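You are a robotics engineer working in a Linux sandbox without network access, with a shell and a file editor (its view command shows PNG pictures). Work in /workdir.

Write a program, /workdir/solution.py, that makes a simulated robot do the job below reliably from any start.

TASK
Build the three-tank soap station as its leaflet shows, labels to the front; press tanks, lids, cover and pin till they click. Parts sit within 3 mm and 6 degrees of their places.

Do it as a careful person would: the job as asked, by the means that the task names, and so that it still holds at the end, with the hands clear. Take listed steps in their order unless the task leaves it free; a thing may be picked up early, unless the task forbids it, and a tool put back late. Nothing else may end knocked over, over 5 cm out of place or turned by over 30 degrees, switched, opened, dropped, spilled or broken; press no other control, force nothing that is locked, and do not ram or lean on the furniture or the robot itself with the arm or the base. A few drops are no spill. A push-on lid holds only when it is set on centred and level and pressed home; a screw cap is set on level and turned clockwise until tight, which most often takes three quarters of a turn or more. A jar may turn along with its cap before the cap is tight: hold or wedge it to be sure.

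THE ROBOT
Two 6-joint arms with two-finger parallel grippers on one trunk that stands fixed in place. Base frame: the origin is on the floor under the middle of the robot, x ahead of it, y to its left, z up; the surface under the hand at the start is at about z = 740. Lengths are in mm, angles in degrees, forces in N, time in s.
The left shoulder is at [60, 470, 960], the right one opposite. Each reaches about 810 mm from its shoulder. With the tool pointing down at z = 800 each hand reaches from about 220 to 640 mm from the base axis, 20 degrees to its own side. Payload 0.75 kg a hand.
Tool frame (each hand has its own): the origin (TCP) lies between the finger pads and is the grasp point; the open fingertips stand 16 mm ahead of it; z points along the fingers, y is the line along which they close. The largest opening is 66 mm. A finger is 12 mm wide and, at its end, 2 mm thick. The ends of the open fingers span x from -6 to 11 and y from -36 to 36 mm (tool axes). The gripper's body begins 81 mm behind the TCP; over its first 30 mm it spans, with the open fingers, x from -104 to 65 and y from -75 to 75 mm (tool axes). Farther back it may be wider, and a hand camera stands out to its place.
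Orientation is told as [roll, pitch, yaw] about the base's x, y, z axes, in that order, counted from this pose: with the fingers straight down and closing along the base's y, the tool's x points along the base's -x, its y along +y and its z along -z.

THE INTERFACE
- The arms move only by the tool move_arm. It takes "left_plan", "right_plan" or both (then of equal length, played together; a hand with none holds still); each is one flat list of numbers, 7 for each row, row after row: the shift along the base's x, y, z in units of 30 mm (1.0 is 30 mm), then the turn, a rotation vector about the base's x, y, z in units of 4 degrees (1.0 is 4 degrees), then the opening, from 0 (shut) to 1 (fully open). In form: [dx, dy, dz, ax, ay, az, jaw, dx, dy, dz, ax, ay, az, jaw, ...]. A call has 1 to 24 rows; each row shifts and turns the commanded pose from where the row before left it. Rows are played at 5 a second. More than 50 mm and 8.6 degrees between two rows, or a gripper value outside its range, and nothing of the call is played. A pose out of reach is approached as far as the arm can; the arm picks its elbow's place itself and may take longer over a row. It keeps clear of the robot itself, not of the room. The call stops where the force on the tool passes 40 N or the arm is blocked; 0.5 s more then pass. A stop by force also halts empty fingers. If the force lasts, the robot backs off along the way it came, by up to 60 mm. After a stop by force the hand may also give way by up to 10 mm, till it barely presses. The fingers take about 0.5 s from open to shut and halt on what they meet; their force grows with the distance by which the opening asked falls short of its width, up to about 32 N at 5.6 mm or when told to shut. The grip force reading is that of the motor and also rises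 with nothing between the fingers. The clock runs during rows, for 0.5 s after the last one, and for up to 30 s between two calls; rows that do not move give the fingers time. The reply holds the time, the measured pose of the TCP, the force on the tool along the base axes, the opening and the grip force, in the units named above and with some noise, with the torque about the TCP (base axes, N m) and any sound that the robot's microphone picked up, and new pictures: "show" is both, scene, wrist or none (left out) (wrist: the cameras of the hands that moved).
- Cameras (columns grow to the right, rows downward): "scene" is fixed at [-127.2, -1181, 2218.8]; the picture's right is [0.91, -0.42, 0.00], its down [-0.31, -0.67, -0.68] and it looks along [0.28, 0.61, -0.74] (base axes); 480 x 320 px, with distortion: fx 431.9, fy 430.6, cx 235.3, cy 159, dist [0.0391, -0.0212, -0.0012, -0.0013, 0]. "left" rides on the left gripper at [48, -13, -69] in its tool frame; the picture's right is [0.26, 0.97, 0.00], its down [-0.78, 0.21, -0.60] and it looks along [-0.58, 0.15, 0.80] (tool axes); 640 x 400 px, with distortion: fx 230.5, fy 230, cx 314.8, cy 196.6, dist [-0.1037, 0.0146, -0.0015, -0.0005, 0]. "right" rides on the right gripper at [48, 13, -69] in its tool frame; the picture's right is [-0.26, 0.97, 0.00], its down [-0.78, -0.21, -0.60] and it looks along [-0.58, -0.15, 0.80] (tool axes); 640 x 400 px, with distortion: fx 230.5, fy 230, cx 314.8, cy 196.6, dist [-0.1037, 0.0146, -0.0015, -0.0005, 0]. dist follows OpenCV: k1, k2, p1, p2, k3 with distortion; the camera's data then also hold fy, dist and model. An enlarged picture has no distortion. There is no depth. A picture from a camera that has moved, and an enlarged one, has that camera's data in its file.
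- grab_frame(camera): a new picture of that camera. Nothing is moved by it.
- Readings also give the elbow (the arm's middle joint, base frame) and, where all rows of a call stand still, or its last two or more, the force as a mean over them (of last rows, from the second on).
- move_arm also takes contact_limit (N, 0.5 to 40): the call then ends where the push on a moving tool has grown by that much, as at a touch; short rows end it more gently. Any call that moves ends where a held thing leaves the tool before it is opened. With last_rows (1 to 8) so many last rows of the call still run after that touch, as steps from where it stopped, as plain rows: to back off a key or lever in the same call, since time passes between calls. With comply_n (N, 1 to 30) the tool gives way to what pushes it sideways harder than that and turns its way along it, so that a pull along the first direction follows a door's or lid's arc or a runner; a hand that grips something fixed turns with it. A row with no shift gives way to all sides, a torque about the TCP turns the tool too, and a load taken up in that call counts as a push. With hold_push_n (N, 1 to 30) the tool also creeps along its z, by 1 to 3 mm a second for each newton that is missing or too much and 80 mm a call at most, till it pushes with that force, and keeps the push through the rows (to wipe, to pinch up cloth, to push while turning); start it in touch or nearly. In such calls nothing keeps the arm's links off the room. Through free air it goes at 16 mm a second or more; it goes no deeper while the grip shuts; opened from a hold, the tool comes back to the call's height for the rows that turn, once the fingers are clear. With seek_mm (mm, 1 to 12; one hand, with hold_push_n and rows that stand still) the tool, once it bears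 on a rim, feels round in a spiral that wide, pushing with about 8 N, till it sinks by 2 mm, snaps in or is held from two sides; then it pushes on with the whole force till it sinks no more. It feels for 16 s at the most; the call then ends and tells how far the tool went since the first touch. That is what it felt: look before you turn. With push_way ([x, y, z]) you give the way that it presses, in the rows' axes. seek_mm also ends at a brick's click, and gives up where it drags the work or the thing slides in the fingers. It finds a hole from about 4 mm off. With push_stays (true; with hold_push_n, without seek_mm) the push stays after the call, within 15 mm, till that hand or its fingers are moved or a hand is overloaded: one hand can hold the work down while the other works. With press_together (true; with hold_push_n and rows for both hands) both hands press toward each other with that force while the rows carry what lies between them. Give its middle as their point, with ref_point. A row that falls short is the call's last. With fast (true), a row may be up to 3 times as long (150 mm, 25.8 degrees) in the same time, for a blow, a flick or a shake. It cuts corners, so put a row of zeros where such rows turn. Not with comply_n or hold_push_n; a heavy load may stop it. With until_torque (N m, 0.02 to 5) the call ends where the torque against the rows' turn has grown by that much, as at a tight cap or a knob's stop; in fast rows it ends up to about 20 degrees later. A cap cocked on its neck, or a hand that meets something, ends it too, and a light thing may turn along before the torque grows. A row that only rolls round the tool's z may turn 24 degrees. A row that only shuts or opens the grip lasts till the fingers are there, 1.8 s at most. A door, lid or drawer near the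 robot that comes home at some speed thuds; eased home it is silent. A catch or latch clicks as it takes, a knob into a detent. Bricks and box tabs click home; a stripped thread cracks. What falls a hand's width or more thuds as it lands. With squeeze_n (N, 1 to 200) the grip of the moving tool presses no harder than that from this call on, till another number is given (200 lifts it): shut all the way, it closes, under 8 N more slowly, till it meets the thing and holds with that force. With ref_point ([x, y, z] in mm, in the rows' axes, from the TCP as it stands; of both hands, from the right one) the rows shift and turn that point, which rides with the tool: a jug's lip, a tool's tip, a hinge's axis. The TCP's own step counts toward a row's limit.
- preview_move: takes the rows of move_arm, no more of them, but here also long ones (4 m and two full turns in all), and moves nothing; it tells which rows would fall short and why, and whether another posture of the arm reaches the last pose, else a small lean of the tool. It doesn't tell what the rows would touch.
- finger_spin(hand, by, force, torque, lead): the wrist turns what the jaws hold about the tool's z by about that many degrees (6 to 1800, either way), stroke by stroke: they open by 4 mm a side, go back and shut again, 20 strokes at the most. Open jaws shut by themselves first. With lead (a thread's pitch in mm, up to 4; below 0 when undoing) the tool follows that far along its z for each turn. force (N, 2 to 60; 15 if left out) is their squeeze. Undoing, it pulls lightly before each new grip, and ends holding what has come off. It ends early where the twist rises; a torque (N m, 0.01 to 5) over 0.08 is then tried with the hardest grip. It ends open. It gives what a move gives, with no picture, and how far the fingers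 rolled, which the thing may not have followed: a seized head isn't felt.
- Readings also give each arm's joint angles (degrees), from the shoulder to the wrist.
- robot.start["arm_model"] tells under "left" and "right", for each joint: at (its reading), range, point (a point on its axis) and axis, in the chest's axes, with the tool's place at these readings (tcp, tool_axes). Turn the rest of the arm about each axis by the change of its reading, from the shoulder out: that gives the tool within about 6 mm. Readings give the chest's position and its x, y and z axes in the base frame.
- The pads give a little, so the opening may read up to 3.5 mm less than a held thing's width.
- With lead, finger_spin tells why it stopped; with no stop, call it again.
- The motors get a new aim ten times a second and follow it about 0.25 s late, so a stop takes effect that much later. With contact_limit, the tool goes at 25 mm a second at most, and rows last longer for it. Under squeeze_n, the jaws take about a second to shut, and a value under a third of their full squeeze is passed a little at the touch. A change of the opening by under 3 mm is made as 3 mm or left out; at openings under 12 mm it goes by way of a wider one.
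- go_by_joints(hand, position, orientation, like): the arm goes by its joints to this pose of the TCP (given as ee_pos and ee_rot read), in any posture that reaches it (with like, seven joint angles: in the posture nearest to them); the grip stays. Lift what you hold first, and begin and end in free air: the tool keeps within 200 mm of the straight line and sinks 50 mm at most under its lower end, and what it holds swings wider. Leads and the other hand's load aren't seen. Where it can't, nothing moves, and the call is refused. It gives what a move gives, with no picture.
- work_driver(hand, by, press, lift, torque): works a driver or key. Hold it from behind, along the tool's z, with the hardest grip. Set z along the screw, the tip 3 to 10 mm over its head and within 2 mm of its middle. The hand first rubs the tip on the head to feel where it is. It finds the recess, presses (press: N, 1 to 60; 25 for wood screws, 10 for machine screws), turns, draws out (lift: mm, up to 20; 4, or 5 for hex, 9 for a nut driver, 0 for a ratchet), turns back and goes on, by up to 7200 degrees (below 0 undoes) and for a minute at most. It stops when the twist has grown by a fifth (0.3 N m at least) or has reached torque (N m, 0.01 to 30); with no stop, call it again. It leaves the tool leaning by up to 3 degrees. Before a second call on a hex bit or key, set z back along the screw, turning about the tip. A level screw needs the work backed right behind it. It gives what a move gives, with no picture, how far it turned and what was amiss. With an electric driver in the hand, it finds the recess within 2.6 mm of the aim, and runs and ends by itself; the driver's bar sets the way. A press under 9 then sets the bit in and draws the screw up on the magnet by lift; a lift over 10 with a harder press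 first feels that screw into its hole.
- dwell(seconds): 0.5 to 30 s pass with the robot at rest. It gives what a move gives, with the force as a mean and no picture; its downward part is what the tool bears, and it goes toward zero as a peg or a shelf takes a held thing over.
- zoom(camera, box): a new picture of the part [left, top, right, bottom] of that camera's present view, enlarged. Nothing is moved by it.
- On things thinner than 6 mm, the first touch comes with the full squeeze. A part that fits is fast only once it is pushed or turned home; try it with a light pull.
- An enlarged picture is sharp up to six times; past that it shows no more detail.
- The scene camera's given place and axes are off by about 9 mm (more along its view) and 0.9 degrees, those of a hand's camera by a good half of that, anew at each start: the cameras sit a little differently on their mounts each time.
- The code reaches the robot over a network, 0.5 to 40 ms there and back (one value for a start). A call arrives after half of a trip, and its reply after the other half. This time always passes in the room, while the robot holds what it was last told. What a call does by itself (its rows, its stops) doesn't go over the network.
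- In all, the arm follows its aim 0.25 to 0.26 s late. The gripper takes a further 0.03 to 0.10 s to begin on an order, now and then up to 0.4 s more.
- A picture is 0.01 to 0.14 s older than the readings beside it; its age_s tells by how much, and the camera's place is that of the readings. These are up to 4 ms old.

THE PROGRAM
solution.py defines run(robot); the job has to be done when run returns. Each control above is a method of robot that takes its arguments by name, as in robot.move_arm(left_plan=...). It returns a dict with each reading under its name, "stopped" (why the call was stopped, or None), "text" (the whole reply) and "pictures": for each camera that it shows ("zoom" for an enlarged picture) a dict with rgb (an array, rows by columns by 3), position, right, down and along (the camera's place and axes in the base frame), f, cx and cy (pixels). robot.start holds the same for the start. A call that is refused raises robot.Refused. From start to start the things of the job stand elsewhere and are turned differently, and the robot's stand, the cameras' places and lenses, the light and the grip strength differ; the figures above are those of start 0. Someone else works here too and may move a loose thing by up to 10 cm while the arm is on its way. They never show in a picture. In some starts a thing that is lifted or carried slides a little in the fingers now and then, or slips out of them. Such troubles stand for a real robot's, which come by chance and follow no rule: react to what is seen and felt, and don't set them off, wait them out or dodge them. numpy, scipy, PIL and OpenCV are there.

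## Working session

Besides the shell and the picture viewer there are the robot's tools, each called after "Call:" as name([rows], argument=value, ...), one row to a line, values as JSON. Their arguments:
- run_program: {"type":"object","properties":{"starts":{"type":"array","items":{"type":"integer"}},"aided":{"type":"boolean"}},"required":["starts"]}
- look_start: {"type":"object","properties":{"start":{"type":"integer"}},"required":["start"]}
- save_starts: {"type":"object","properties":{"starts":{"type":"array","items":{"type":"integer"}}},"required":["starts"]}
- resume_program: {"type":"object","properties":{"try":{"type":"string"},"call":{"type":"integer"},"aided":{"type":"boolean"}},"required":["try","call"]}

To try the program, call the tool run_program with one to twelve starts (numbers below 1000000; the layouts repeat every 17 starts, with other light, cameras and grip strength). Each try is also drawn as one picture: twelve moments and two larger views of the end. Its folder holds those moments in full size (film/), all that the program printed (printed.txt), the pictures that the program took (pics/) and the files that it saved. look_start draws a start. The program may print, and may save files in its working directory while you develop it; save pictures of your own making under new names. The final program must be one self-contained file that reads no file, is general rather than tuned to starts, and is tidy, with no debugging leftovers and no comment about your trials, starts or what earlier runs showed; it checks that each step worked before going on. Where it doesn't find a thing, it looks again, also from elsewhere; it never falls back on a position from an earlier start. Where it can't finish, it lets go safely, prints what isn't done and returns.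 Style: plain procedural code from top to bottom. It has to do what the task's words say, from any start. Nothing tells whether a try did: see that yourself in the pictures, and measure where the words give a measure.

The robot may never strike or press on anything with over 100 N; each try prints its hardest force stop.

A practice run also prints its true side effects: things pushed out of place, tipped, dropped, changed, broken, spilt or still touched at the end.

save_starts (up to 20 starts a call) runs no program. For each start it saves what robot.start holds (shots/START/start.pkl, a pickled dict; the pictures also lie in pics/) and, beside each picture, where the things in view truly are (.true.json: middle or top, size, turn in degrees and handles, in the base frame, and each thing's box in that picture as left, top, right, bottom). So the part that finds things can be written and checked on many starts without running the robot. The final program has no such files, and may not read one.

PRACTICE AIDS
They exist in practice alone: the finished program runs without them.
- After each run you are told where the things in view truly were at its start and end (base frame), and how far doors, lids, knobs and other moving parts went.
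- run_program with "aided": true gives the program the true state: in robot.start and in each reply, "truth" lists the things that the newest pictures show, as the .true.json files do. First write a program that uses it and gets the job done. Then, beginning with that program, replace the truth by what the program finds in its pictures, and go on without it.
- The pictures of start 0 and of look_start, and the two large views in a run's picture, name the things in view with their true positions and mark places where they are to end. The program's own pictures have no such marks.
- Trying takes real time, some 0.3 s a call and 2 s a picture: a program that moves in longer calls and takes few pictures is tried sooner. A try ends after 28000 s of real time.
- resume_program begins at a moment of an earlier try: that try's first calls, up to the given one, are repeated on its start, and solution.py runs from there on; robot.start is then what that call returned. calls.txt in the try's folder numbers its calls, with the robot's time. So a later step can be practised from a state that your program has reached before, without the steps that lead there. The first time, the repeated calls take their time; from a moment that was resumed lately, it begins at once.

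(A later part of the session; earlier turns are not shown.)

```bash
cd /workdir && wc -l src/* && cat src/10_geom.py src/20_shapes.py src/25_arm.py
```

```text
   212 src/10_geom.py
   102 src/20_shapes.py
    64 src/25_arm.py
   275 src/30_vision.py
   142 src/40_motion.py
   119 src/45_calib.py
   151 src/50_route.py
    85 src/55_kinds.py
   386 src/60_find.py
   261 src/70_plan.py
   403 src/80_work.py
    35 src/90_main.py
  2235 total
import contextlib
import functools
import itertools
from types import SimpleNamespace as Record

import cv2
import numpy as np
from scipy.optimize import least_squares
from scipy.spatial import ConvexHull
from scipy.spatial.transform import Rotation

# ----------------------------------------------------------------------------
# Rigid poses (4 x 4, mm) and small steps (3 shifts in mm, 3 turns in degrees)
# ----------------------------------------------------------------------------

DEG = np.pi / 180
EX, EY, EZ = np.eye(3)


def unit(v):
    return v / np.maximum(np.linalg.norm(v, axis=-1, keepdims=True), 1e-9)


def turn(axis, degrees):
    """Rotation matrices; like the helpers below, it also takes stacks."""
    vector = np.asarray(axis, float) * (np.asarray(degrees, float)[..., None] * DEG)
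    return Rotation.from_rotvec(vector.reshape(-1, 3)).as_matrix().reshape(*vector.shape, 3)


def rotvec(R):
    return Rotation.from_matrix(R.reshape(-1, 3, 3)).as_rotvec().reshape(R.shape[:-1]) / DEG


def pose(position=(0, 0, 0), R=np.eye(3)):
    T = np.zeros((*np.broadcast_shapes(np.shape(position)[:-1], R.shape[:-2]), 4, 4))
    T[..., :3, :3], T[..., :3, 3], T[..., 3, 3] = R, position, 1
    return T


def inv(T):
    R = np.swapaxes(T[..., :3, :3], -1, -2)
    return pose(-(R @ T[..., :3, 3:])[..., 0], R)


def apply(T, points):
    origin = T[..., :3, 3] if T.ndim == 2 or np.ndim(points) == 1 else T[..., None, :3, 3]
    return np.asarray(points, float) @ np.swapaxes(T[..., :3, :3], -1, -2) + origin


def shifted(T, shift):
    return pose(T[..., :3, 3] + shift, T[..., :3, :3])


def stepped(T, step):
    """T shifted, and turned about its own origin, in the axes of its parent frame."""
    step = np.asarray(step, float)
    return pose(T[..., :3, 3] + step[..., :3], turn(step[..., 3:], 1) @ T[..., :3, :3])


def step_between(A, B):
    R = B[..., :3, :3] @ np.swapaxes(A[..., :3, :3], -1, -2)
    return np.concatenate([B[..., :3, 3] - A[..., :3, 3], rotvec(R)], -1)


def gap(A, B):
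    """Distance and angle between two poses."""
    step = step_between(A, B)
    return np.linalg.norm(step[..., :3], axis=-1), np.linalg.norm(step[..., 3:], axis=-1)


def tilt_of(T):
    return np.arccos(np.clip(T[2, 2], -1, 1)) / DEG


def covariance(*sigmas):
    return np.diag(np.array(sigmas, float) ** 2)


def information(*sigmas):
    return np.linalg.inv(covariance(*sigmas))


# ----------------------------------------------------------------------------
# Shapes: unions of convex solids, with lines drawn on their faces
# ----------------------------------------------------------------------------

def solid(points, bevel=0.0):
    points = np.array(points, float)
    hull = ConvexHull(points)
    rounded = np.round(hull.equations * [1e3, 1e3, 1e3, 20]) + 0.0
    _, first, face = np.unique(rounded, axis=0, return_index=True, return_inverse=True)
    face, planes, edges = face.ravel(), hull.equations[first], []
    for i, neighbours in enumerate(hull.neighbors):
        for k, j in enumerate(neighbours):
            n1, n2 = planes[face[i], :3], planes[face[j], :3]
            if i < j and n1 @ n2 < 0.9999:
                edges.append((*np.delete(hull.simplices[i], k), n1, n2))
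    return Record(points=points, planes=planes, edges=edges, bevel=bevel, triangles=points[hull.simplices],
                  low=points.min(0), high=points.max(0))


def box(x0, x1, y0, y1, z0, z1, bevel=0.0):
    return solid(list(itertools.product((x0, x1), (y0, y1), (z0, z1))), bevel)


def circle(x, y, z, radius, n=20):
    a = np.arange(n) * 2 * np.pi / n
    return np.c_[x + radius * np.cos(a), y + radius * np.sin(a), np.full(n, float(z))]


def lathe(x, y, *profile):
    """A round solid from (radius, height) pairs."""
    return solid(np.vstack([circle(x, y, z, r) for r, z in profile]))


def rectangle(x0, x1, y0, y1, z):
    return [(x0, y0, z), (x1, y0, z), (x1, y1, z), (x0, y1, z)]


def outline(points, normal=EZ):
    """A closed line on a face, such as the rim of a hole or of a label."""
    n = len(points)
    edges = [(i, (i + 1) % n, np.array(normal, float), np.array(normal, float)) for i in range(n)]
    return Record(points=np.array(points, float), planes=None, edges=edges, bevel=0.0)


def depth_outside(planes, points):
    """For each point and solid, a lower bound of the distance (below zero inside)."""
    flat = points @ planes.flat[:, :3].T + planes.flat[:, 3]
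    return np.maximum.reduceat(flat, planes.starts, axis=-1)


def stack_planes(blocks):
    return Record(flat=np.vstack(blocks), starts=np.cumsum([0] + [len(b) for b in blocks[:-1]]))


def make_shape(parts, spacing):
    """Samples every edge of the parts that is not buried in, or flush with, another part."""
    solids = [p for p in parts if p.planes is not None]
    planes = stack_planes([p.planes for p in solids])
    corners, rows, offset = np.vstack([p.points for p in parts]), [], 0
    for part in parts:
        for a, b, n1, n2 in part.edges:
            n = max(1, round(np.linalg.norm(part.points[a] - part.points[b]) / spacing))
            drawn = part.planes is None
            rows += [(a + offset, b + offset, (k + 0.5) / n, *n1, *n2, part.bevel, drawn)
                     for k in range(n)]
        offset += len(part.points)
    rows = np.array(rows)
    a, b = corners[rows[:, 0].astype(int)], corners[rows[:, 1].astype(int)]
    points, n1, n2, drawn = a + (b - a) * rows[:, 2:3], rows[:, 3:6], rows[:, 6:9], rows[:, 10] > 0
    along1, along2 = unit(n2 - n1 * np.sum(n1 * n2, 1)[:, None]), unit(n1 - n2 * np.sum(n1 * n2, 1)[:, None])

    def inside(p):
        return depth_outside(planes, p).min(1) < 0

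    covered1, covered2 = inside(points + 0.1 * n1 - 0.2 * along1), inside(points + 0.1 * n2 - 0.2 * along2)
    beyond = inside(points + 0.1 * unit(n1 + n2))
    keep = drawn | ~((covered1 & covered2) | ((covered1 | covered2) & ~beyond))
    return Record(points=points[keep], tangent=unit(b - a)[keep], n1=n1[keep], n2=n2[keep],
                  bevel=rows[keep, 9], smooth=((np.sum(n1 * n2, 1) > 0.85) & ~drawn)[keep],
                  source=rows[keep, :3], corners=corners, solids=solids, planes=planes,
                  low=corners.min(0), high=corners.max(0), centre=(corners.min(0) + corners.max(0)) / 2,
                  radius=np.linalg.norm(np.ptp(corners, axis=0)) / 2)


def ray_hits(shape, start, ends, far=1.0):
    """Which lines from one point toward the ends pass through the shape."""
    flat, starts = shape.planes.flat, shape.planes.starts
    slope = (ends - start) @ flat[:, :3].T
    slope[np.abs(slope) < 1e-9] = 1e-9
    t = -(flat[:, :3] @ start + flat[:, 3]) / slope
    enter = np.maximum.reduceat(np.where(slope < 0, t, 0.0), starts, axis=1)
    leave = np.minimum.reduceat(np.where(slope > 0, t, far), starts, axis=1)
    return (enter < leave).any(1)


def surface_points(solids, spacing):
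    """Points about that far apart on the solids: their corners, then their edges, then their faces."""
    rims, faces = [s.points for s in solids], []
    for a, b in [s.points[list(edge[:2])] for s in solids for edge in s.edges]:
        rims.append(np.linspace(a, b, int(1.5 * np.linalg.norm(b - a) / spacing) + 2))
    for a, b, c in np.vstack([s.triangles for s in solids]):
        n = int(2 * max(np.linalg.norm(b - a), np.linalg.norm(c - a), np.linalg.norm(c - b)) / spacing) + 1
        i, j = np.triu_indices(n + 1)
        faces.append(a + np.outer(i, b - a) / n + np.outer(j - i, c - a) / n)
    points = np.vstack(rims + faces)
    return points[np.unique(np.round(points / spacing) + 0.0, axis=0, return_index=True)[1]]


def box_gap(shape, columns):
    return np.maximum(shape.low[:, None] - columns, columns - shape.high[:, None]).max(0)


def clearance(points, slack, obstacles, enough=15.0):
    """For each set of points, the least distance from the obstacles, less each point's slack."""
    least, count = np.full(len(points), enough), points.shape[1]
    columns, reach = np.ascontiguousarray(points.transpose(2, 0, 1)), enough + np.broadcast_to(slack, count)
    low, high = columns.min(2).T, columns.max(2).T
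    for shape, T in obstacles:
        middle = apply(T, shape.centre)
        sets = np.flatnonzero(np.linalg.norm(middle - np.clip(middle, low, high), axis=1) < shape.radius + reach.max())
        if len(sets) == 0:
            continue
        local = T[:3, :3].T @ (columns[:, sets].reshape(3, -1) - T[:3, 3:])
        near = np.flatnonzero(box_gap(shape, local) < np.tile(reach, len(sets)))
        local, row, spare = local[:, near], sets[near // count], reach[near % count]
        for piece in shape.solids if len(near) else ():
            if (close := box_gap(piece, local) < spare).any():
                distance = (piece.planes[:, :3] @ local[:, close] + piece.planes[:, 3:]).max(0)
                np.minimum.at(least, row[close], distance - spare[close] + enough)
    return least


# ----------------------------------------------------------------------------
# The kit. Each part's frame is as it sits in the stand: x to the back, z up
# ----------------------------------------------------------------------------

RACK_HOLES = (205, 280, 355)


def stand_parts():
    parts = [box(-40, 40, -108, 108, 0, 10, 0.8), box(32, 40, -93, 93, 10, 20, 0.5),
             box(-32, 32, -94, 94, 62, 78), box(-18, -13, -94, 94, 78, 81.8), box(23, 28, -94, 94, 78, 81.8)]
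    for side in (-1, 1):
        parts += [box(-21.5, 31.5, 94 * side, 108 * side, 10, 200, 0.3), outline(circle(5, 101 * side, 200, 4.45))]
    for y in (-60, 0, 60):
        parts += [outline(circle(5, y, 78, 10.4)), outline(rectangle(-28, -22, y - 15.6, y + 15.6, 78))]
    for y in (-90, -30, 30, 90):
        section = ((-3.4, 78), (3.4, 78), (-3.4, 90), (3.4, 90), (0, 98))
        parts.append(solid([(x, y + dy, z) for x in (-10, 20) for dy, z in section]))
    return parts


def board_parts():
    """The board round the stand's first place, with the holders that the parts come in."""
    parts = [box(-184, 133.5, -418.5, 418.5, -10, 0, 1.5), box(-168, -132, 180, 380, 0, 34, 0.5),
             box(-62, -58, 165, 395, 0, 32), lathe(-155, -125, (11.5, 0), (11.5, 14.5))]
    parts += [box(-155, -105, y - 4.5, y + 4.5, 0, 18) for y in (-340, -220)]
    return parts + [outline(circle(-150, y, 34, 10.4)) for y in RACK_HOLES]


def walls(x, y, thickness, z0, z1):
    return [box(-x, thickness - x, -y, y, z0, z1), box(x - thickness, x, -y, y, z0, z1),
            box(-x, x, -y, thickness - y, z0, z1), box(-x, x, y - thickness, y, z0, z1)]


def pan_parts():
    floor = solid([(x, y * side, z) for x, y in ((-36, 92.5), (31, 92.5), (36, 87.5)) for side in (-1, 1) for z in (0, 4)])
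    return [floor, box(-61.3, -36, -14.5, 14.5, 0, 16, 1.0), *walls(36, 89.3, 2.5, 4, 12)]


def pump_parts():
    return [lathe(0, 0, (3, 0), (3, 8)), lathe(0, 0, (8, 8), (10, 10), (10, 32)), lathe(0, 0, (15, 32), (15, 35.7)),
            lathe(0, 0, (8, 35.7), (8, 50), (6, 52)), lathe(0, 0, (8.1, 41.5), (8.1, 44))]


def plate_parts():
    tongue = solid([(x, y * side, z) for y, z in ((15, 28), (15, 15.8), (13, 12.9)) for side in (-1, 1) for x in (4.7, 9.6)])
    return [box(-9.8, -0.5, -22, 22, 0, 28, 1.2), box(-9.8, 9.7, -22, 22, 28, 36, 1.2), tongue]


def tank_parts():
    label = [(-23, y, z) for y, z in ((-20, 41), (20, 41), (20, 69), (-20, 69))]
    return [box(-23, 23, -26, 26, 0, 4), *walls(23, 26, 2.3, 4, 98), outline(label, -EX),
            outline(circle(0, 0, 0, 8.2), -EZ), outline(circle(0, 0, 4, 8.2))]


def lid_parts():
    return [box(-23, 23, -26, 26, 6.3, 17, 1.4), box(-20, 20, -23, 23, 0, 6.3, 1.0)]


def cover_parts():
    pegs = [lathe(0, y, (2.8, 0), (4, 2), (4, 12)) for y in (-101, 101)]
    boss = [lathe(0, 0, (9.8, 22), (9.8, 35.5)), outline(circle(0, 0, 35.5, 4.4))]
    return [box(-25, 25, -107.8, 107.8, 12, 21.8, 1.5), *boss, *pegs]


def pin_parts():
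    flag = box(-3, 3, -12.6, 12.6, 13.9, 35.3, 1.8)
    return [lathe(0, 0, (2.4, 0), (3.9, 1.4), (3.9, 10.8)), lathe(0, 0, (6.9, 10.8), (6.9, 13.9)), flag]


def finger_parts(side):
    """One finger with its tip's inner face at y = 0, in the tool's frame."""
    def inner(z):
        return 0.1 * (16 - z)

    wedge = [(x, y, 16) for x in (-2, 8.1) for y in (0, 1.65)] + [(-14, 25.5, -37.5)]
    wedge += [(x, y, z) for x, z in ((18.7, -37.5), (18.7, -55), (-27.3, -55)) for y in (inner(z), 25.5)]
    knuckle = [(x, y, z) for x, z, _ in circle(18.3, -49.4, 0, 9.1, 16) for y in (inner(z), 25.5)]
    window = [(x, inner(z), z) for x, z in ((1.85, -1.2), (10.2, -43.4), (-15.4, -49.1))]
    mirror = np.array([1, side, 1])
    return [solid(wedge * mirror), solid(knuckle * mirror), box(-15, 19.4, 7.3 * side, 25.5 * side, -81, -55),
            outline(window * mirror, (0, -side, 0))]


def moved_parts(parts, shift):
    return [outline(p.points + shift, p.edges[0][2]) if p.planes is None else solid(p.points + shift, p.bevel)
            for p in parts]


def fingers_shape(width):
    return make_shape([p for side in (-1, 1) for p in moved_parts(finger_parts(side), side * width / 2 * EY)], 1.5)


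STAND = make_shape(stand_parts(), 3)
BOARD = make_shape(board_parts(), 5)
HOLDERS = make_shape(board_parts()[1:], 50)
FINGERS = {side: make_shape(finger_parts(side), 20) for side in (-1, 1)}


def finger_blockers(T, width):
    return [(FINGERS[side], T @ pose(side * width / 2 * EY)) for side in (-1, 1)]


# ----------------------------------------------------------------------------
# Arm kinematics. Joints are counted for both arms as for the right one
# ----------------------------------------------------------------------------

UPPER_ARM, FOREARM, HAND = np.array([60.0, 0, 300]), 300.0, 199.7
JOINT_AXES = (EZ, EY, EY, EZ, EY, EZ)
JOINT_LINKS = (0 * EZ, UPPER_ARM, FOREARM * EZ, 0 * EZ, 0 * EZ, HAND * EZ)
JOINT_LOW = np.array([-120, -80, 24, -170, 10, -170.0])    # inside the real ranges, and clear of the
JOINT_HIGH = np.array([120, 69, 160, 170, 110, 170.0])     # stretched elbow and the straight wrist
MIRROR = {"left": np.array([-1, 1, 1, -1, 1, -1]), "right": np.ones(6)}


def forward(joints):
    """The tool's pose from the shoulder, and each joint's place and axis."""
    R, p, places, axes = np.eye(3), np.zeros((*joints.shape[:-1], 3)), [], []
    for j, (axis, link) in enumerate(zip(JOINT_AXES, JOINT_LINKS)):
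        R = R @ turn(axis, joints[..., j])
        places.append(p)
        axes.append(R @ axis)
        p = p + R @ link
    return pose(p, R), np.stack(places, -2), np.stack(axes, -2)


def jacobian(joints):
    """The tool's step for one degree of each joint."""
    T, places, axes = forward(joints)
    return np.hstack([np.cross(axes, T[:3, 3] - places) * DEG, axes]).T


def backward(T):
    """The joints for tool poses from the shoulder: elbow up, wrist bent the one way."""
    x, y, z = np.moveaxis(T[..., :3, 3] - HAND * T[..., :3, 2], -1, 0)
    upper, offset = np.linalg.norm(UPPER_ARM), np.arctan2(UPPER_ARM[0], UPPER_ARM[2])
    bend = np.arccos(np.clip((x * x + y * y + z * z - upper ** 2 - FOREARM ** 2) / (2 * upper * FOREARM), -1, 1))
    lean = np.arctan2(np.hypot(x, y), z) - np.arctan2(FOREARM * np.sin(bend), upper + FOREARM * np.cos(bend))
    waist, shoulder, elbow = np.arctan2(y, x) / DEG, (lean - offset) / DEG, (bend + offset) / DEG
    W = turn(EY, -shoulder - elbow) @ turn(EZ, -waist) @ T[..., :3, :3]
    wrist = (np.arctan2(W[..., 1, 2], W[..., 0, 2]), np.arccos(np.clip(W[..., 2, 2], -1, 1)),
             np.arctan2(W[..., 2, 1], -W[..., 2, 0]))
    return np.stack([waist, shoulder, elbow, *(np.array(wrist) / DEG)], -1)


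def joint_room(joints):
    """How many degrees the nearest joint limit is away."""
    return np.minimum(joints - JOINT_LOW, JOINT_HIGH - joints).min(-1)


def read_pose(reply, hand):
    R = Rotation.from_euler("xyz", reply[hand + "_ee_rot"], degrees=True).as_matrix()
    return pose(reply[hand + "_ee_pos"], R @ np.diag([-1.0, 1, -1]))


def joints_near(joints, T):
    """Joint readings, sharpened by the finer reading of the tool's pose from the shoulder."""
    J, weight = jacobian(joints), information(0.15, 0.15, 0.15, 0.05, 0.05, 0.05)
    miss = step_between(forward(joints)[0], T)
    return joints + np.linalg.solve(J.T @ weight @ J + np.eye(6) / 0.1 ** 2, J.T @ weight @ miss)


def read_joints(reply, hand, shoulder):
    joints = np.delete(reply[hand + "_joint angles"], 2) * MIRROR[hand]
    return joints_near(joints, shifted(read_pose(reply, hand), -shoulder))
```

```bash
cd /workdir && cat src/30_vision.py src/40_motion.py
```

```text
# ----------------------------------------------------------------------------
# Pictures, and fitting a shape's edges to them
# ----------------------------------------------------------------------------

def camera_of(picture):
    u, _, vt = np.linalg.svd(np.array([picture["right"], picture["down"], picture["along"]]).T)
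    return pose(picture["position"], u @ vt)


def make_view(picture, T, cast, fingers):
    """A picture without distortion, with its camera's pose and colour cast, and the fingers before it."""
    rgb, f = np.asarray(picture["rgb"]), picture["f"]
    K = np.array([[f, 0, picture["cx"]], [0, picture.get("fy", f), picture["cy"]], [0, 0, 1.0]])
    if picture.get("dist") is not None:
        maps = cv2.initUndistortRectifyMap(K, np.array(picture["dist"], float), None, K,
                                           rgb.shape[1::-1], cv2.CV_32FC1)
        rgb = cv2.remap(rgb, *maps, cv2.INTER_CUBIC, borderMode=cv2.BORDER_REPLICATE)
    return Record(rgb=rgb, K=K, T=T, cast=cast, fingers=fingers, size=np.array(rgb.shape[1::-1]), cache={})


def halved(view, times=1):
    for _ in range(times):
        if "half" not in view.cache:
            rgb = cv2.pyrDown(view.rgb)
            view.cache["half"] = Record(rgb=rgb, K=view.K * [[0.5], [0.5], [1]], cast=view.cast, fingers=view.fingers,
                                        size=np.array(rgb.shape[1::-1]), cache={})
        view.cache["half"].T, view = view.T, view.cache["half"]
    return view


def project(view, points):
    p = (points - view.T[:3, 3]) @ view.T[:3, :3]
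    return p[..., :2] / np.maximum(p[..., 2:], 1.0) * view.K[[0, 1], [0, 1]] + view.K[:2, 2], p[..., 2]


def rays(view, pixels):
    flat = (np.asarray(pixels, float) - view.K[:2, 2]) / view.K[[0, 1], [0, 1]]
    return np.concatenate([flat, np.ones_like(flat[..., :1])], -1) @ view.T[:3, :3].T


def in_picture(view, pixels, depth, margin=4):
    return (depth > 15) & np.all((pixels > margin) & (pixels < view.size - 1 - margin), -1)


def gradients(image, blur):
    image = cv2.GaussianBlur(image.astype(np.float32), (0, 0), blur)
    return [cv2.Sobel(image, cv2.CV_32F, *d, scale=1 / 8).reshape(*image.shape[:2], -1) for d in ((1, 0), (0, 1))]


def brightness_gradients(view):
    if "light" not in view.cache:
        view.cache["light"] = gradients(100 * np.log(view.rgb + np.float32(40)), 1.0)
    return view.cache["light"]


def chroma(rgb):
    """Red and blue against green, as logarithms."""
    light = np.log(cv2.GaussianBlur(rgb.astype(np.float32), (0, 0), 1.0) + 8)
    return light[..., ::2] - light[..., 1:2]


def colour_map(view, colour):
    """How plainly each pixel has a colour, from 0 to 1."""
    if colour not in view.cache:
        red, blue = np.moveaxis(chroma(view.rgb) - np.float32(view.cast), -1, 0)
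        lead = {"green": lambda: np.minimum(-red - 0.03, -blue + 0.02) / 0.15,
                "blue": lambda: np.minimum(-red - 0.04, blue) / 0.13,
                "red": lambda: (red + 1.1 * blue - 0.1) / 0.3,
                "orange": lambda: np.minimum(red + 0.1 * blue - 0.2, -blue - 0.3) / 0.17,
                "amber": lambda: np.minimum(((red - blue) * (view.rgb[..., 1] / np.float32(160) + 0.4) - 0.38) / 0.22,
                                            (red + 0.3 * blue + 0.02) / 0.08),
                "grey": lambda: (0.16 - np.hypot(red, blue)) / 0.09}[colour]()
        view.cache[colour] = np.clip(lead, 0, 1)
    return view.cache[colour]


def colour_gradients(view, colour):
    if ("slope", colour) not in view.cache:
        view.cache["slope", colour] = gradients(colour_map(view, colour), 1.3)
    return view.cache["slope", colour]


def behind(view, points, others):
    """Which points the fingers or other things hide from the camera."""
    eye, hidden = view.T[:3, 3], np.zeros(len(points), bool)
    for shape, T in [(finger, view.T @ T) for finger, T in view.fingers] + list(others):
        lines, middle = points - eye, apply(T, shape.centre) - eye
        share = np.clip(lines @ middle / np.sum(lines * lines, 1), 0, 1)
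        near = (np.linalg.norm(lines * share[:, None] - middle, axis=1) < shape.radius) & ~hidden
        if near.any():
            back = inv(T)
            hidden[near] = ray_hits(shape, apply(back, eye), apply(back, points[near]))
    return hidden


def visible_edges(shape, T, view, others=()):
    """The shape's edge samples that the view shows: where, which way, and whether on its outline."""
    eye = apply(inv(T), view.T[:3, 3])
    sight = unit(eye - shape.points)
    front1, front2 = np.sum(shape.n1 * sight, 1) > 0, np.sum(shape.n2 * sight, 1) > 0
    rim = front1 != front2
    index = np.flatnonzero((rim | (front1 & ~shape.smooth)) & in_picture(view, *project(view, apply(T, shape.points))))
    sight, rim, points, tangent = sight[index], rim[index], shape.points[index], shape.tangent[index]
    n1, n2, bevel = shape.n1[index], shape.n2[index], shape.bevel[index, None]
    across = np.cross(tangent, sight)
    lengthwise = np.linalg.norm(across, axis=1) < 0.15
    across = unit(across) * np.where(np.sum(across * (n1 + n2), 1) < 0, -1, 1)[:, None]
    hidden = lengthwise | ray_hits(shape, eye, points + 0.5 * sight + 0.15 * unit(n1 + n2))
    outer = rim & ~ray_hits(shape, eye, points + 0.7 * across, far=9.0)
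    points = points + bevel * (np.where(rim[:, None], across, unit(n1 + n2)) - n1 - n2)
    world = apply(T, points)
    keep = ~hidden & ~behind(view, world + 1.5 * sight @ T[:3, :3].T, others)
    world, across = world[keep], across[keep] @ T[:3, :3].T
    pixels, depth = project(view, world)
    way = unit(project(view, world + 0.1 * tangent[keep] @ T[:3, :3].T)[0] - pixels)
    normal = np.c_[-way[:, 1], way[:, 0]]
    normal *= np.where(np.sum(normal * (project(view, world + 0.1 * across)[0] - pixels), 1) < 0, -1, 1)[:, None]
    return Record(index=index[keep], points=points[keep], pixels=pixels, depth=depth, normal=normal,
                  outer=outer[keep], view=view)


def sample_gradient(grads, edges, reach):
    """The gradient across and along each edge, on a line of pixels across it."""
    n, offsets = edges.normal[:, None], np.arange(-reach, reach + 1)[None, :, None]
    way = np.stack([-n[..., 1], n[..., 0]], -1)
    total = 0
    for side in (-1.5, 0, 1.5):
        at = (edges.pixels[:, None] + offsets * n + side * way).astype(np.float32)
        total = total + np.array([cv2.remap(g, at, None, cv2.INTER_LINEAR).reshape(*at.shape[:2], -1) for g in grads]) / 3
    return total[0] * n[..., :1] + total[1] * n[..., 1:], total[0] * way[..., :1] + total[1] * way[..., 1:]


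def edge_candidates(edges, reach, colour, count=4):
    """The best few picture edges near each sample: offsets (px) and merits (0 to 1)."""
    across, along = sample_gradient(brightness_gradients(edges.view), edges, reach)
    strength = np.linalg.norm(across, axis=-1)
    merit = np.maximum(strength - 1.5 * np.linalg.norm(along, axis=-1) - 0.4, 0)
    merit = merit / (merit + 1.5)
    if colour:
        fall = -sample_gradient(colour_gradients(edges.view, colour), edges, reach)[0][..., 0]
        fall = np.maximum(fall, 0)
        merit = np.where(edges.outer[:, None], merit * (0.15 + fall / (fall + 0.04)), merit * 0.5)
    left, middle, right = strength[:, :-2], strength[:, 1:-1], strength[:, 2:]
    merit = np.where((middle > left) & (middle >= right), merit[:, 1:-1], 0)
    offset = np.arange(1 - reach, reach) + np.clip(0.5 * (left - right) / np.minimum(left - 2 * middle + right, -1e-6), -.5, .5)
    best = np.argsort(-merit, axis=1)[:, :count]
    return np.take_along_axis(offset, best, 1), np.take_along_axis(merit, best, 1)


def pixel_slopes(edges, world, origin):
    """How each sample moves across its edge (px) with a step of the pose."""
    view = edges.view
    p = (world - view.T[:3, 3]) @ view.T[:3, :3]
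    n = edges.normal * view.K[[0, 1], [0, 1]] / p[:, 2:]
    g = np.c_[n, -np.sum(n * p[:, :2], 1) / p[:, 2]] @ view.T[:3, :3].T
    return np.c_[g, np.cross(world - origin, g) * DEG]


def match_edges(edges, world, sigma):
    """Each sample's likeliest picture edge: its offset from the sample and a robust weight."""
    moved = np.sum((project(edges.view, world)[0] - edges.pixels) * edges.normal, 1)
    miss = edges.offsets - moved[:, None]
    weight = edges.merits / (1 + (miss / sigma) ** 2) ** 2
    best = np.argmax(weight, 1)[:, None]
    return np.take_along_axis(miss, best, 1)[:, 0], np.take_along_axis(weight, best, 1)[:, 0]


def fit_pose(shape, T, views, prior, colour=None, others=(), reaches=(12, 6, 4), anchor=None):
    """Refines a pose on the views' edges, held toward the anchor by the prior's information."""
    anchor = T if anchor is None else anchor
    result = Record(T=T, info=np.zeros((6, 6)), score=0.0, count=0, worth=0.0)
    for reach in reaches:
        sets = [e for e in (visible_edges(shape, T, v, others) for v in views) if len(e.index) > 3]
        count = sum(len(e.index) for e in sets)
        if count < 12:
            return result
        for edges in sets:
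            edges.offsets, edges.merits = edge_candidates(edges, reach + 1, colour)
        for sigma in np.array([0.6, 0.45, 0.3, 0.25]) * reach:
            H, g, total = np.zeros((6, 6)), np.zeros(6), 0.0
            for edges in sets:
                world = apply(T, edges.points)
                miss, weight = match_edges(edges, world, sigma)
                J = pixel_slopes(edges, world, T[:3, 3])
                share = weight * min(1.0, 60 / len(weight)) / max(0.5, sigma / 3) ** 2
                H, g, total = H + J.T @ (J * share[:, None]), g + J.T @ (share * miss), total + weight.sum()
            T = stepped(T, np.linalg.solve(H + prior, g + prior @ step_between(T, anchor)))
    chance = sum(np.sum(np.where(edges.outer | (colour is None), 0.24, 0.12)) for edges in sets)
    return Record(T=T, info=H, score=total / count, count=count, worth=total - chance)


def edge_maps(view, spread, colour=None):
    """For each direction, how near each pixel is to an edge (or to the colour's outline) facing that way."""
    key = ("maps", spread, colour)
    if key not in view.cache:
        gx, gy = colour_gradients(view, colour) if colour else brightness_gradients(view)
        gx, gy, maps = gx.mean(-1), gy.mean(-1), []
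        disc = cv2.getStructuringElement(cv2.MORPH_ELLIPSE, (2 * spread + 1,) * 2)
        for a in np.arange(16 if colour else 8) * np.pi / 8:
            c, s = np.float32(np.cos(a)), np.float32(np.sin(a))
            across, along = cv2.blur(gx * c + gy * s, (3, 3)), cv2.blur(np.abs(gy * c - gx * s), (3, 3))
            merit = np.maximum((-30 * across - 30 * along if colour else np.abs(across) - 1.5 * along) - 0.3, 0)
            near = cv2.GaussianBlur(cv2.dilate(merit / (merit + 1.5), disc), (0, 0), 0.7 * spread)
            maps.append(np.uint8(255 * near + 0.5))
        view.cache[key] = np.array(maps)
    return view.cache[key]


def score_steps(edges, T, steps, spread, colour=None, most=250):
    """How well the edges would lie on the picture after each of many steps of the pose."""
    use = np.flatnonzero(edges.outer) if colour else np.arange(len(edges.index))
    if len(use) < 8:
        return np.zeros(len(steps))
    use = use[::len(use) // most + 1]
    turns = Rotation.from_rotvec(steps[:, 3:] * DEG).as_matrix()
    world = (edges.points[use] @ T[:3, :3].T) @ turns.transpose(0, 2, 1) + (T[:3, 3] + steps[:, :3])[:, None]
    pixels, depth = project(edges.view, world)
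    seen = in_picture(edges.view, pixels, depth)
    x, y = np.moveaxis(np.where(seen[..., None], pixels + 0.5, 0).astype(int), -1, 0)
    maps = edge_maps(edges.view, spread, colour)
    direction = np.round(np.arctan2(edges.normal[use, 1], edges.normal[use, 0]) * 8 / np.pi).astype(int) % len(maps)
    return np.where(seen, maps[direction, y, x] / 255, 0.15).mean(1)


def best_steps(shape, T, view, steps, spread, colour, others, count):
    """The poses after the best few of the steps that differ in the picture."""
    scores = score_steps(visible_edges(shape, T, view, others), T, steps, spread, colour)
    corners, found = shape.corners[::len(shape.corners) // 12 + 1], []
    for i in np.argsort(-scores)[:150]:
        guess = stepped(T, steps[i])
        pixels = project(view, apply(guess, corners))[0]
        if all(np.median(np.linalg.norm(pixels - p, axis=1)) > 1.5 * spread for _, p in found):
            found.append((guess, pixels))
            if len(found) == count:
                break
    return [guess for guess, _ in found]


def search_pose(shape, T, view, cov, colour=None, others=(), tries=3, samples=1500):
    """A few likely poses round T, by random steps that narrow on the best."""
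    rng, root = np.random.default_rng(1), np.linalg.cholesky(cov).T
    poses = best_steps(shape, T, view, rng.normal(size=(samples, 6)) @ root, 6, colour, others, tries)
    for k, spread in enumerate((6, 4, 2)):
        steps = rng.normal(size=(500, 6)) @ root * rng.random((500, 1)) * 0.4 / 2 ** k
        scores = [score_steps(visible_edges(shape, guess, view, others), guess, steps, spread, colour) for guess in poses]
        poses = [stepped(guess, steps[np.argsort(-score)[:4]].mean(0)) for guess, score in zip(poses, scores)]
    return poses


def coarseness(shape, T, cov, view):
    """How often to halve a view till the doubt of the pose spans a few pixels only."""
    depth = max(project(view, apply(T, shape.centre))[1], 40)
    doubt = np.sqrt(np.diag(cov)[:3].max() + np.diag(cov)[3:].max() * (0.7 * shape.radius * DEG) ** 2)
    scale = view.K[0, 0] / depth
    return int(np.clip(min(np.log2(doubt * scale / 4), np.log2(shape.radius * scale / 22)), 0, 3))


def locate(shape, T, cov, views, colour=None, others=(), tries=2, samples=1500):
    """The best fit of a shape that is thought to be at T, with that covariance, in views from one place."""
    prior, fits = np.linalg.inv(cov), []
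    coarse = coarseness(shape, T, cov, views[0])
    for guess in [T] + search_pose(shape, T, halved(views[0], coarse), cov, colour, others, tries, samples):
        steps = [halved(views[0], k) for k in range(coarse, 0, -1)]
        if len(views) > 1:
            closer = int(np.log2(views[-1].K[0, 0] / views[0].K[0, 0]))
            steps += [views[0]] + [halved(views[-1], k) for k in range(closer - 1, 0, -1)]
        for view in steps:
            guess = fit_pose(shape, guess, [view], prior, colour, others, (6, 4), T).T
        fit = fit_pose(shape, guess, views, prior, colour, others, (7, 4) if steps else (9, 6, 4), T)
        step = step_between(T, fit.T)
        fit.merit, fit.cov = fit.score - 0.003 * step @ prior @ step, np.linalg.inv(fit.info + prior)
        fits.append(fit)
    return max(fits, key=lambda fit: fit.merit)


# ----------------------------------------------------------------------------
# Moving an arm. The joints lag their aim by sag and friction, which are learnt
# on the way; the aim is kept by counting the rows
# ----------------------------------------------------------------------------

FULL_WIDTH = 66.0
FRICTION = np.array([0.22, 0.85, 0.55, 0.3, 0.3, 0.3])        # degrees
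STIFFNESS = np.array([3.5, 3.1, 6.5, 0.9, 2.0, 0.3])          # N m per degree


class Trouble(Exception):
    """A step did not go as planned."""


def make_arm(start, hand):
    shoulder = np.array(start["arm_model"][hand]["point"][1]) + [0, 0, round(start["chest position"][2])]
    joints = read_joints(start, hand, shoulder)
    side = 1 if hand == "left" else -1
    return Record(hand=hand, side=side, shoulder=shoulder, joints=joints, parked=np.array([12.0 * side, -25, 105, 0, 85, 0]),
                  aim=forward(joints)[0], lag=np.c_[np.zeros(6), FRICTION], lean=np.zeros(6),
                  lag_cov=np.array([np.diag([0.3, 0.1 * f]) for f in FRICTION]),
                  lens=start["pictures"][hand], camera=inv(read_pose(start, hand)) @ camera_of(start["pictures"][hand]),
                  cast=np.median(chroma(start["pictures"][hand]["rgb"]), axis=(0, 1)), error=np.zeros(18),
                  opening=FULL_WIDTH, width=FULL_WIDTH, held=None, way_back=[])


def take_readings(cell, reply):
    cell.heard, cell.reply = cell.heard + reply["text"], reply
    if "heard" in reply["text"] or reply["stopped"]: note("HEARD", [l for l in reply["text"].split("\n") if not l.startswith(("left", "right", "chest", "time_s"))], reply["stopped"])
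    for arm in cell.arms:
        arm.joints = read_joints(reply, arm.hand, arm.shoulder)
        arm.width = reply[arm.hand + "_width"]


def force_on(cell, arm):
    return np.linalg.norm(cell.reply[arm.hand + "_contact_force"])


def base_pose(arm):
    return stepped(pose(arm.shoulder), arm.error[6:12])


def tool_pose(arm, joints=None):
    """Where the tool truly is at these readings, by the errors learnt so far."""
    return base_pose(arm) @ forward((arm.joints if joints is None else joints) + arm.error[:6])[0]


def joints_for(arm, T):
    return backward(inv(base_pose(arm)) @ T) - arm.error[:6]


def learn_lag(arm, travel):
    """One Kalman step for each joint that was last driven one way."""
    seen = backward(arm.aim) - arm.joints
    arm.lag_cov[:, 0, 0] += 0.003 + 0.002 * travel
    arm.lag_cov[:, 1, 1] += 0.0001 + 0.00005 * travel
    for j in np.flatnonzero(arm.lean):
        h, P = np.array([1, arm.lean[j]]), arm.lag_cov[j]
        gain = P @ h / (h @ P @ h + 0.1 ** 2)
        arm.lag[j] += gain * np.clip(seen[j] - h @ arm.lag[j], -1.5, 1.5)
        arm.lag_cov[j] = P - np.outer(gain, h @ P)
    arm.lag[:, 1] = np.clip(arm.lag[:, 1], 0.3 * FRICTION, 2.5 * FRICTION)


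def send_aims(cell, arm, aims, **options):
    """Plays tool poses as rows. Returns why the robot stopped, if it did."""
    poses = [arm.aim]
    for aim in aims:
        step = step_between(poses[-1], aim)
        count = int(max(np.linalg.norm(step[:3]) / 48, np.linalg.norm(step[3:]) / 8.3)) + 1
        poses += list(stepped(poses[-1], np.outer(np.arange(1, count + 1) / count, step)))
    poses = np.array(poses)
    rows = np.c_[step_between(poses[:-1], poses[1:]) / [30, 30, 30, 4, 4, 4], np.full(len(poses) - 1, arm.opening / FULL_WIDTH)]
    for first in range(0, len(rows), 24):
        reply = cell.robot.move_arm(**{arm.hand + "_plan": rows[first:first + 24].ravel().tolist()}, **options)
        take_readings(cell, reply)
        if reply["stopped"]:
            arm.aim = forward(arm.joints)[0]
            arm.lag_cov[:, 0, 0] += 0.3
            return reply["stopped"]
        arm.aim = poses[min(first + 24, len(rows))]
    return None


def drive(cell, arm, path, torque=None, **options):
    """Moves through joint angles, one a row. A torque is added when the tool is to press."""
    start, reached, aims = arm.joints, arm.joints, []
    for joints in path:
        arm.lean = np.sign(joints - reached) * (np.abs(joints - reached) > 0.04)
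        reached = np.where(arm.lean, joints, reached)
        aims.append(joints + arm.lag[:, 0] + arm.lag[:, 1] * arm.lean + (0 if torque is None else torque / STIFFNESS))
    stopped = send_aims(cell, arm, forward(np.array(aims))[0], **options)
    if stopped:
        raise Trouble(f"the {arm.hand} arm stopped: {stopped}")
    if torque is None:
        if force_on(cell, arm) > 24:
            raise Trouble(f"the {arm.hand} hand has met something")
        note("   drive", len(path), step_between(forward(path[-1])[0], forward(arm.joints)[0])[:3], cell.reply[arm.hand + "_contact_force"], (10 * (path[-1] - start)).round().astype(int), (100 * (arm.joints - path[-1])).round().astype(int), (100 * arm.lag[:, 1]).round().astype(int))
        learn_lag(arm, np.abs(arm.joints - start).max())


def joint_path(start, end, speed=1.0):
    """Rows from one posture to another, slowing toward the end."""
    poses = forward(np.linspace(start, end, 9))[0]
    distance, angle = gap(poses[:-1], poses[1:])
    count = int(max(distance.max() / 36, angle.max() / 7) * 8 / speed) + 1
    shares = np.r_[np.arange(1, count), count - 0.4, count - 0.1, count] / count
    return start + np.outer(shares, end - start)


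def torque_for(arm, force):
    return jacobian(arm.joints)[:3].T @ force / (1000 * DEG)


def move_tool(cell, arm, end, step=8.0):
    path = line_path(arm, end, step)
    if joint_room(path).min() < -5 or np.abs(np.diff(np.vstack([arm.joints, path]), axis=0)).max() > 25:
        raise Trouble(f"the {arm.hand} arm cannot go straight there")
    drive(cell, arm, path)


def settle(cell, arm, T, within, tries=4):
    """Corrects the tool's pose till it is off by less than so many mm and degrees."""
    for _ in range(tries):
        if max(gap(tool_pose(arm), T)) < within:
            break
        move_tool(cell, arm, T, 4.0)


def set_jaw(cell, arm, opening):
    arm.opening = opening
    if stopped := send_aims(cell, arm, [arm.aim, arm.aim]):
        raise Trouble(f"the {arm.hand} hand stopped: {stopped}")


def line_path(arm, end, step=8.0):
    start = tool_pose(arm)
    distance, angle = gap(start, end)
    count = int(max(distance / step, angle * 4 / step)) + 1
    return joints_for(arm, stepped(start, np.outer(np.arange(1, count + 1) / count, step_between(start, end))))
```

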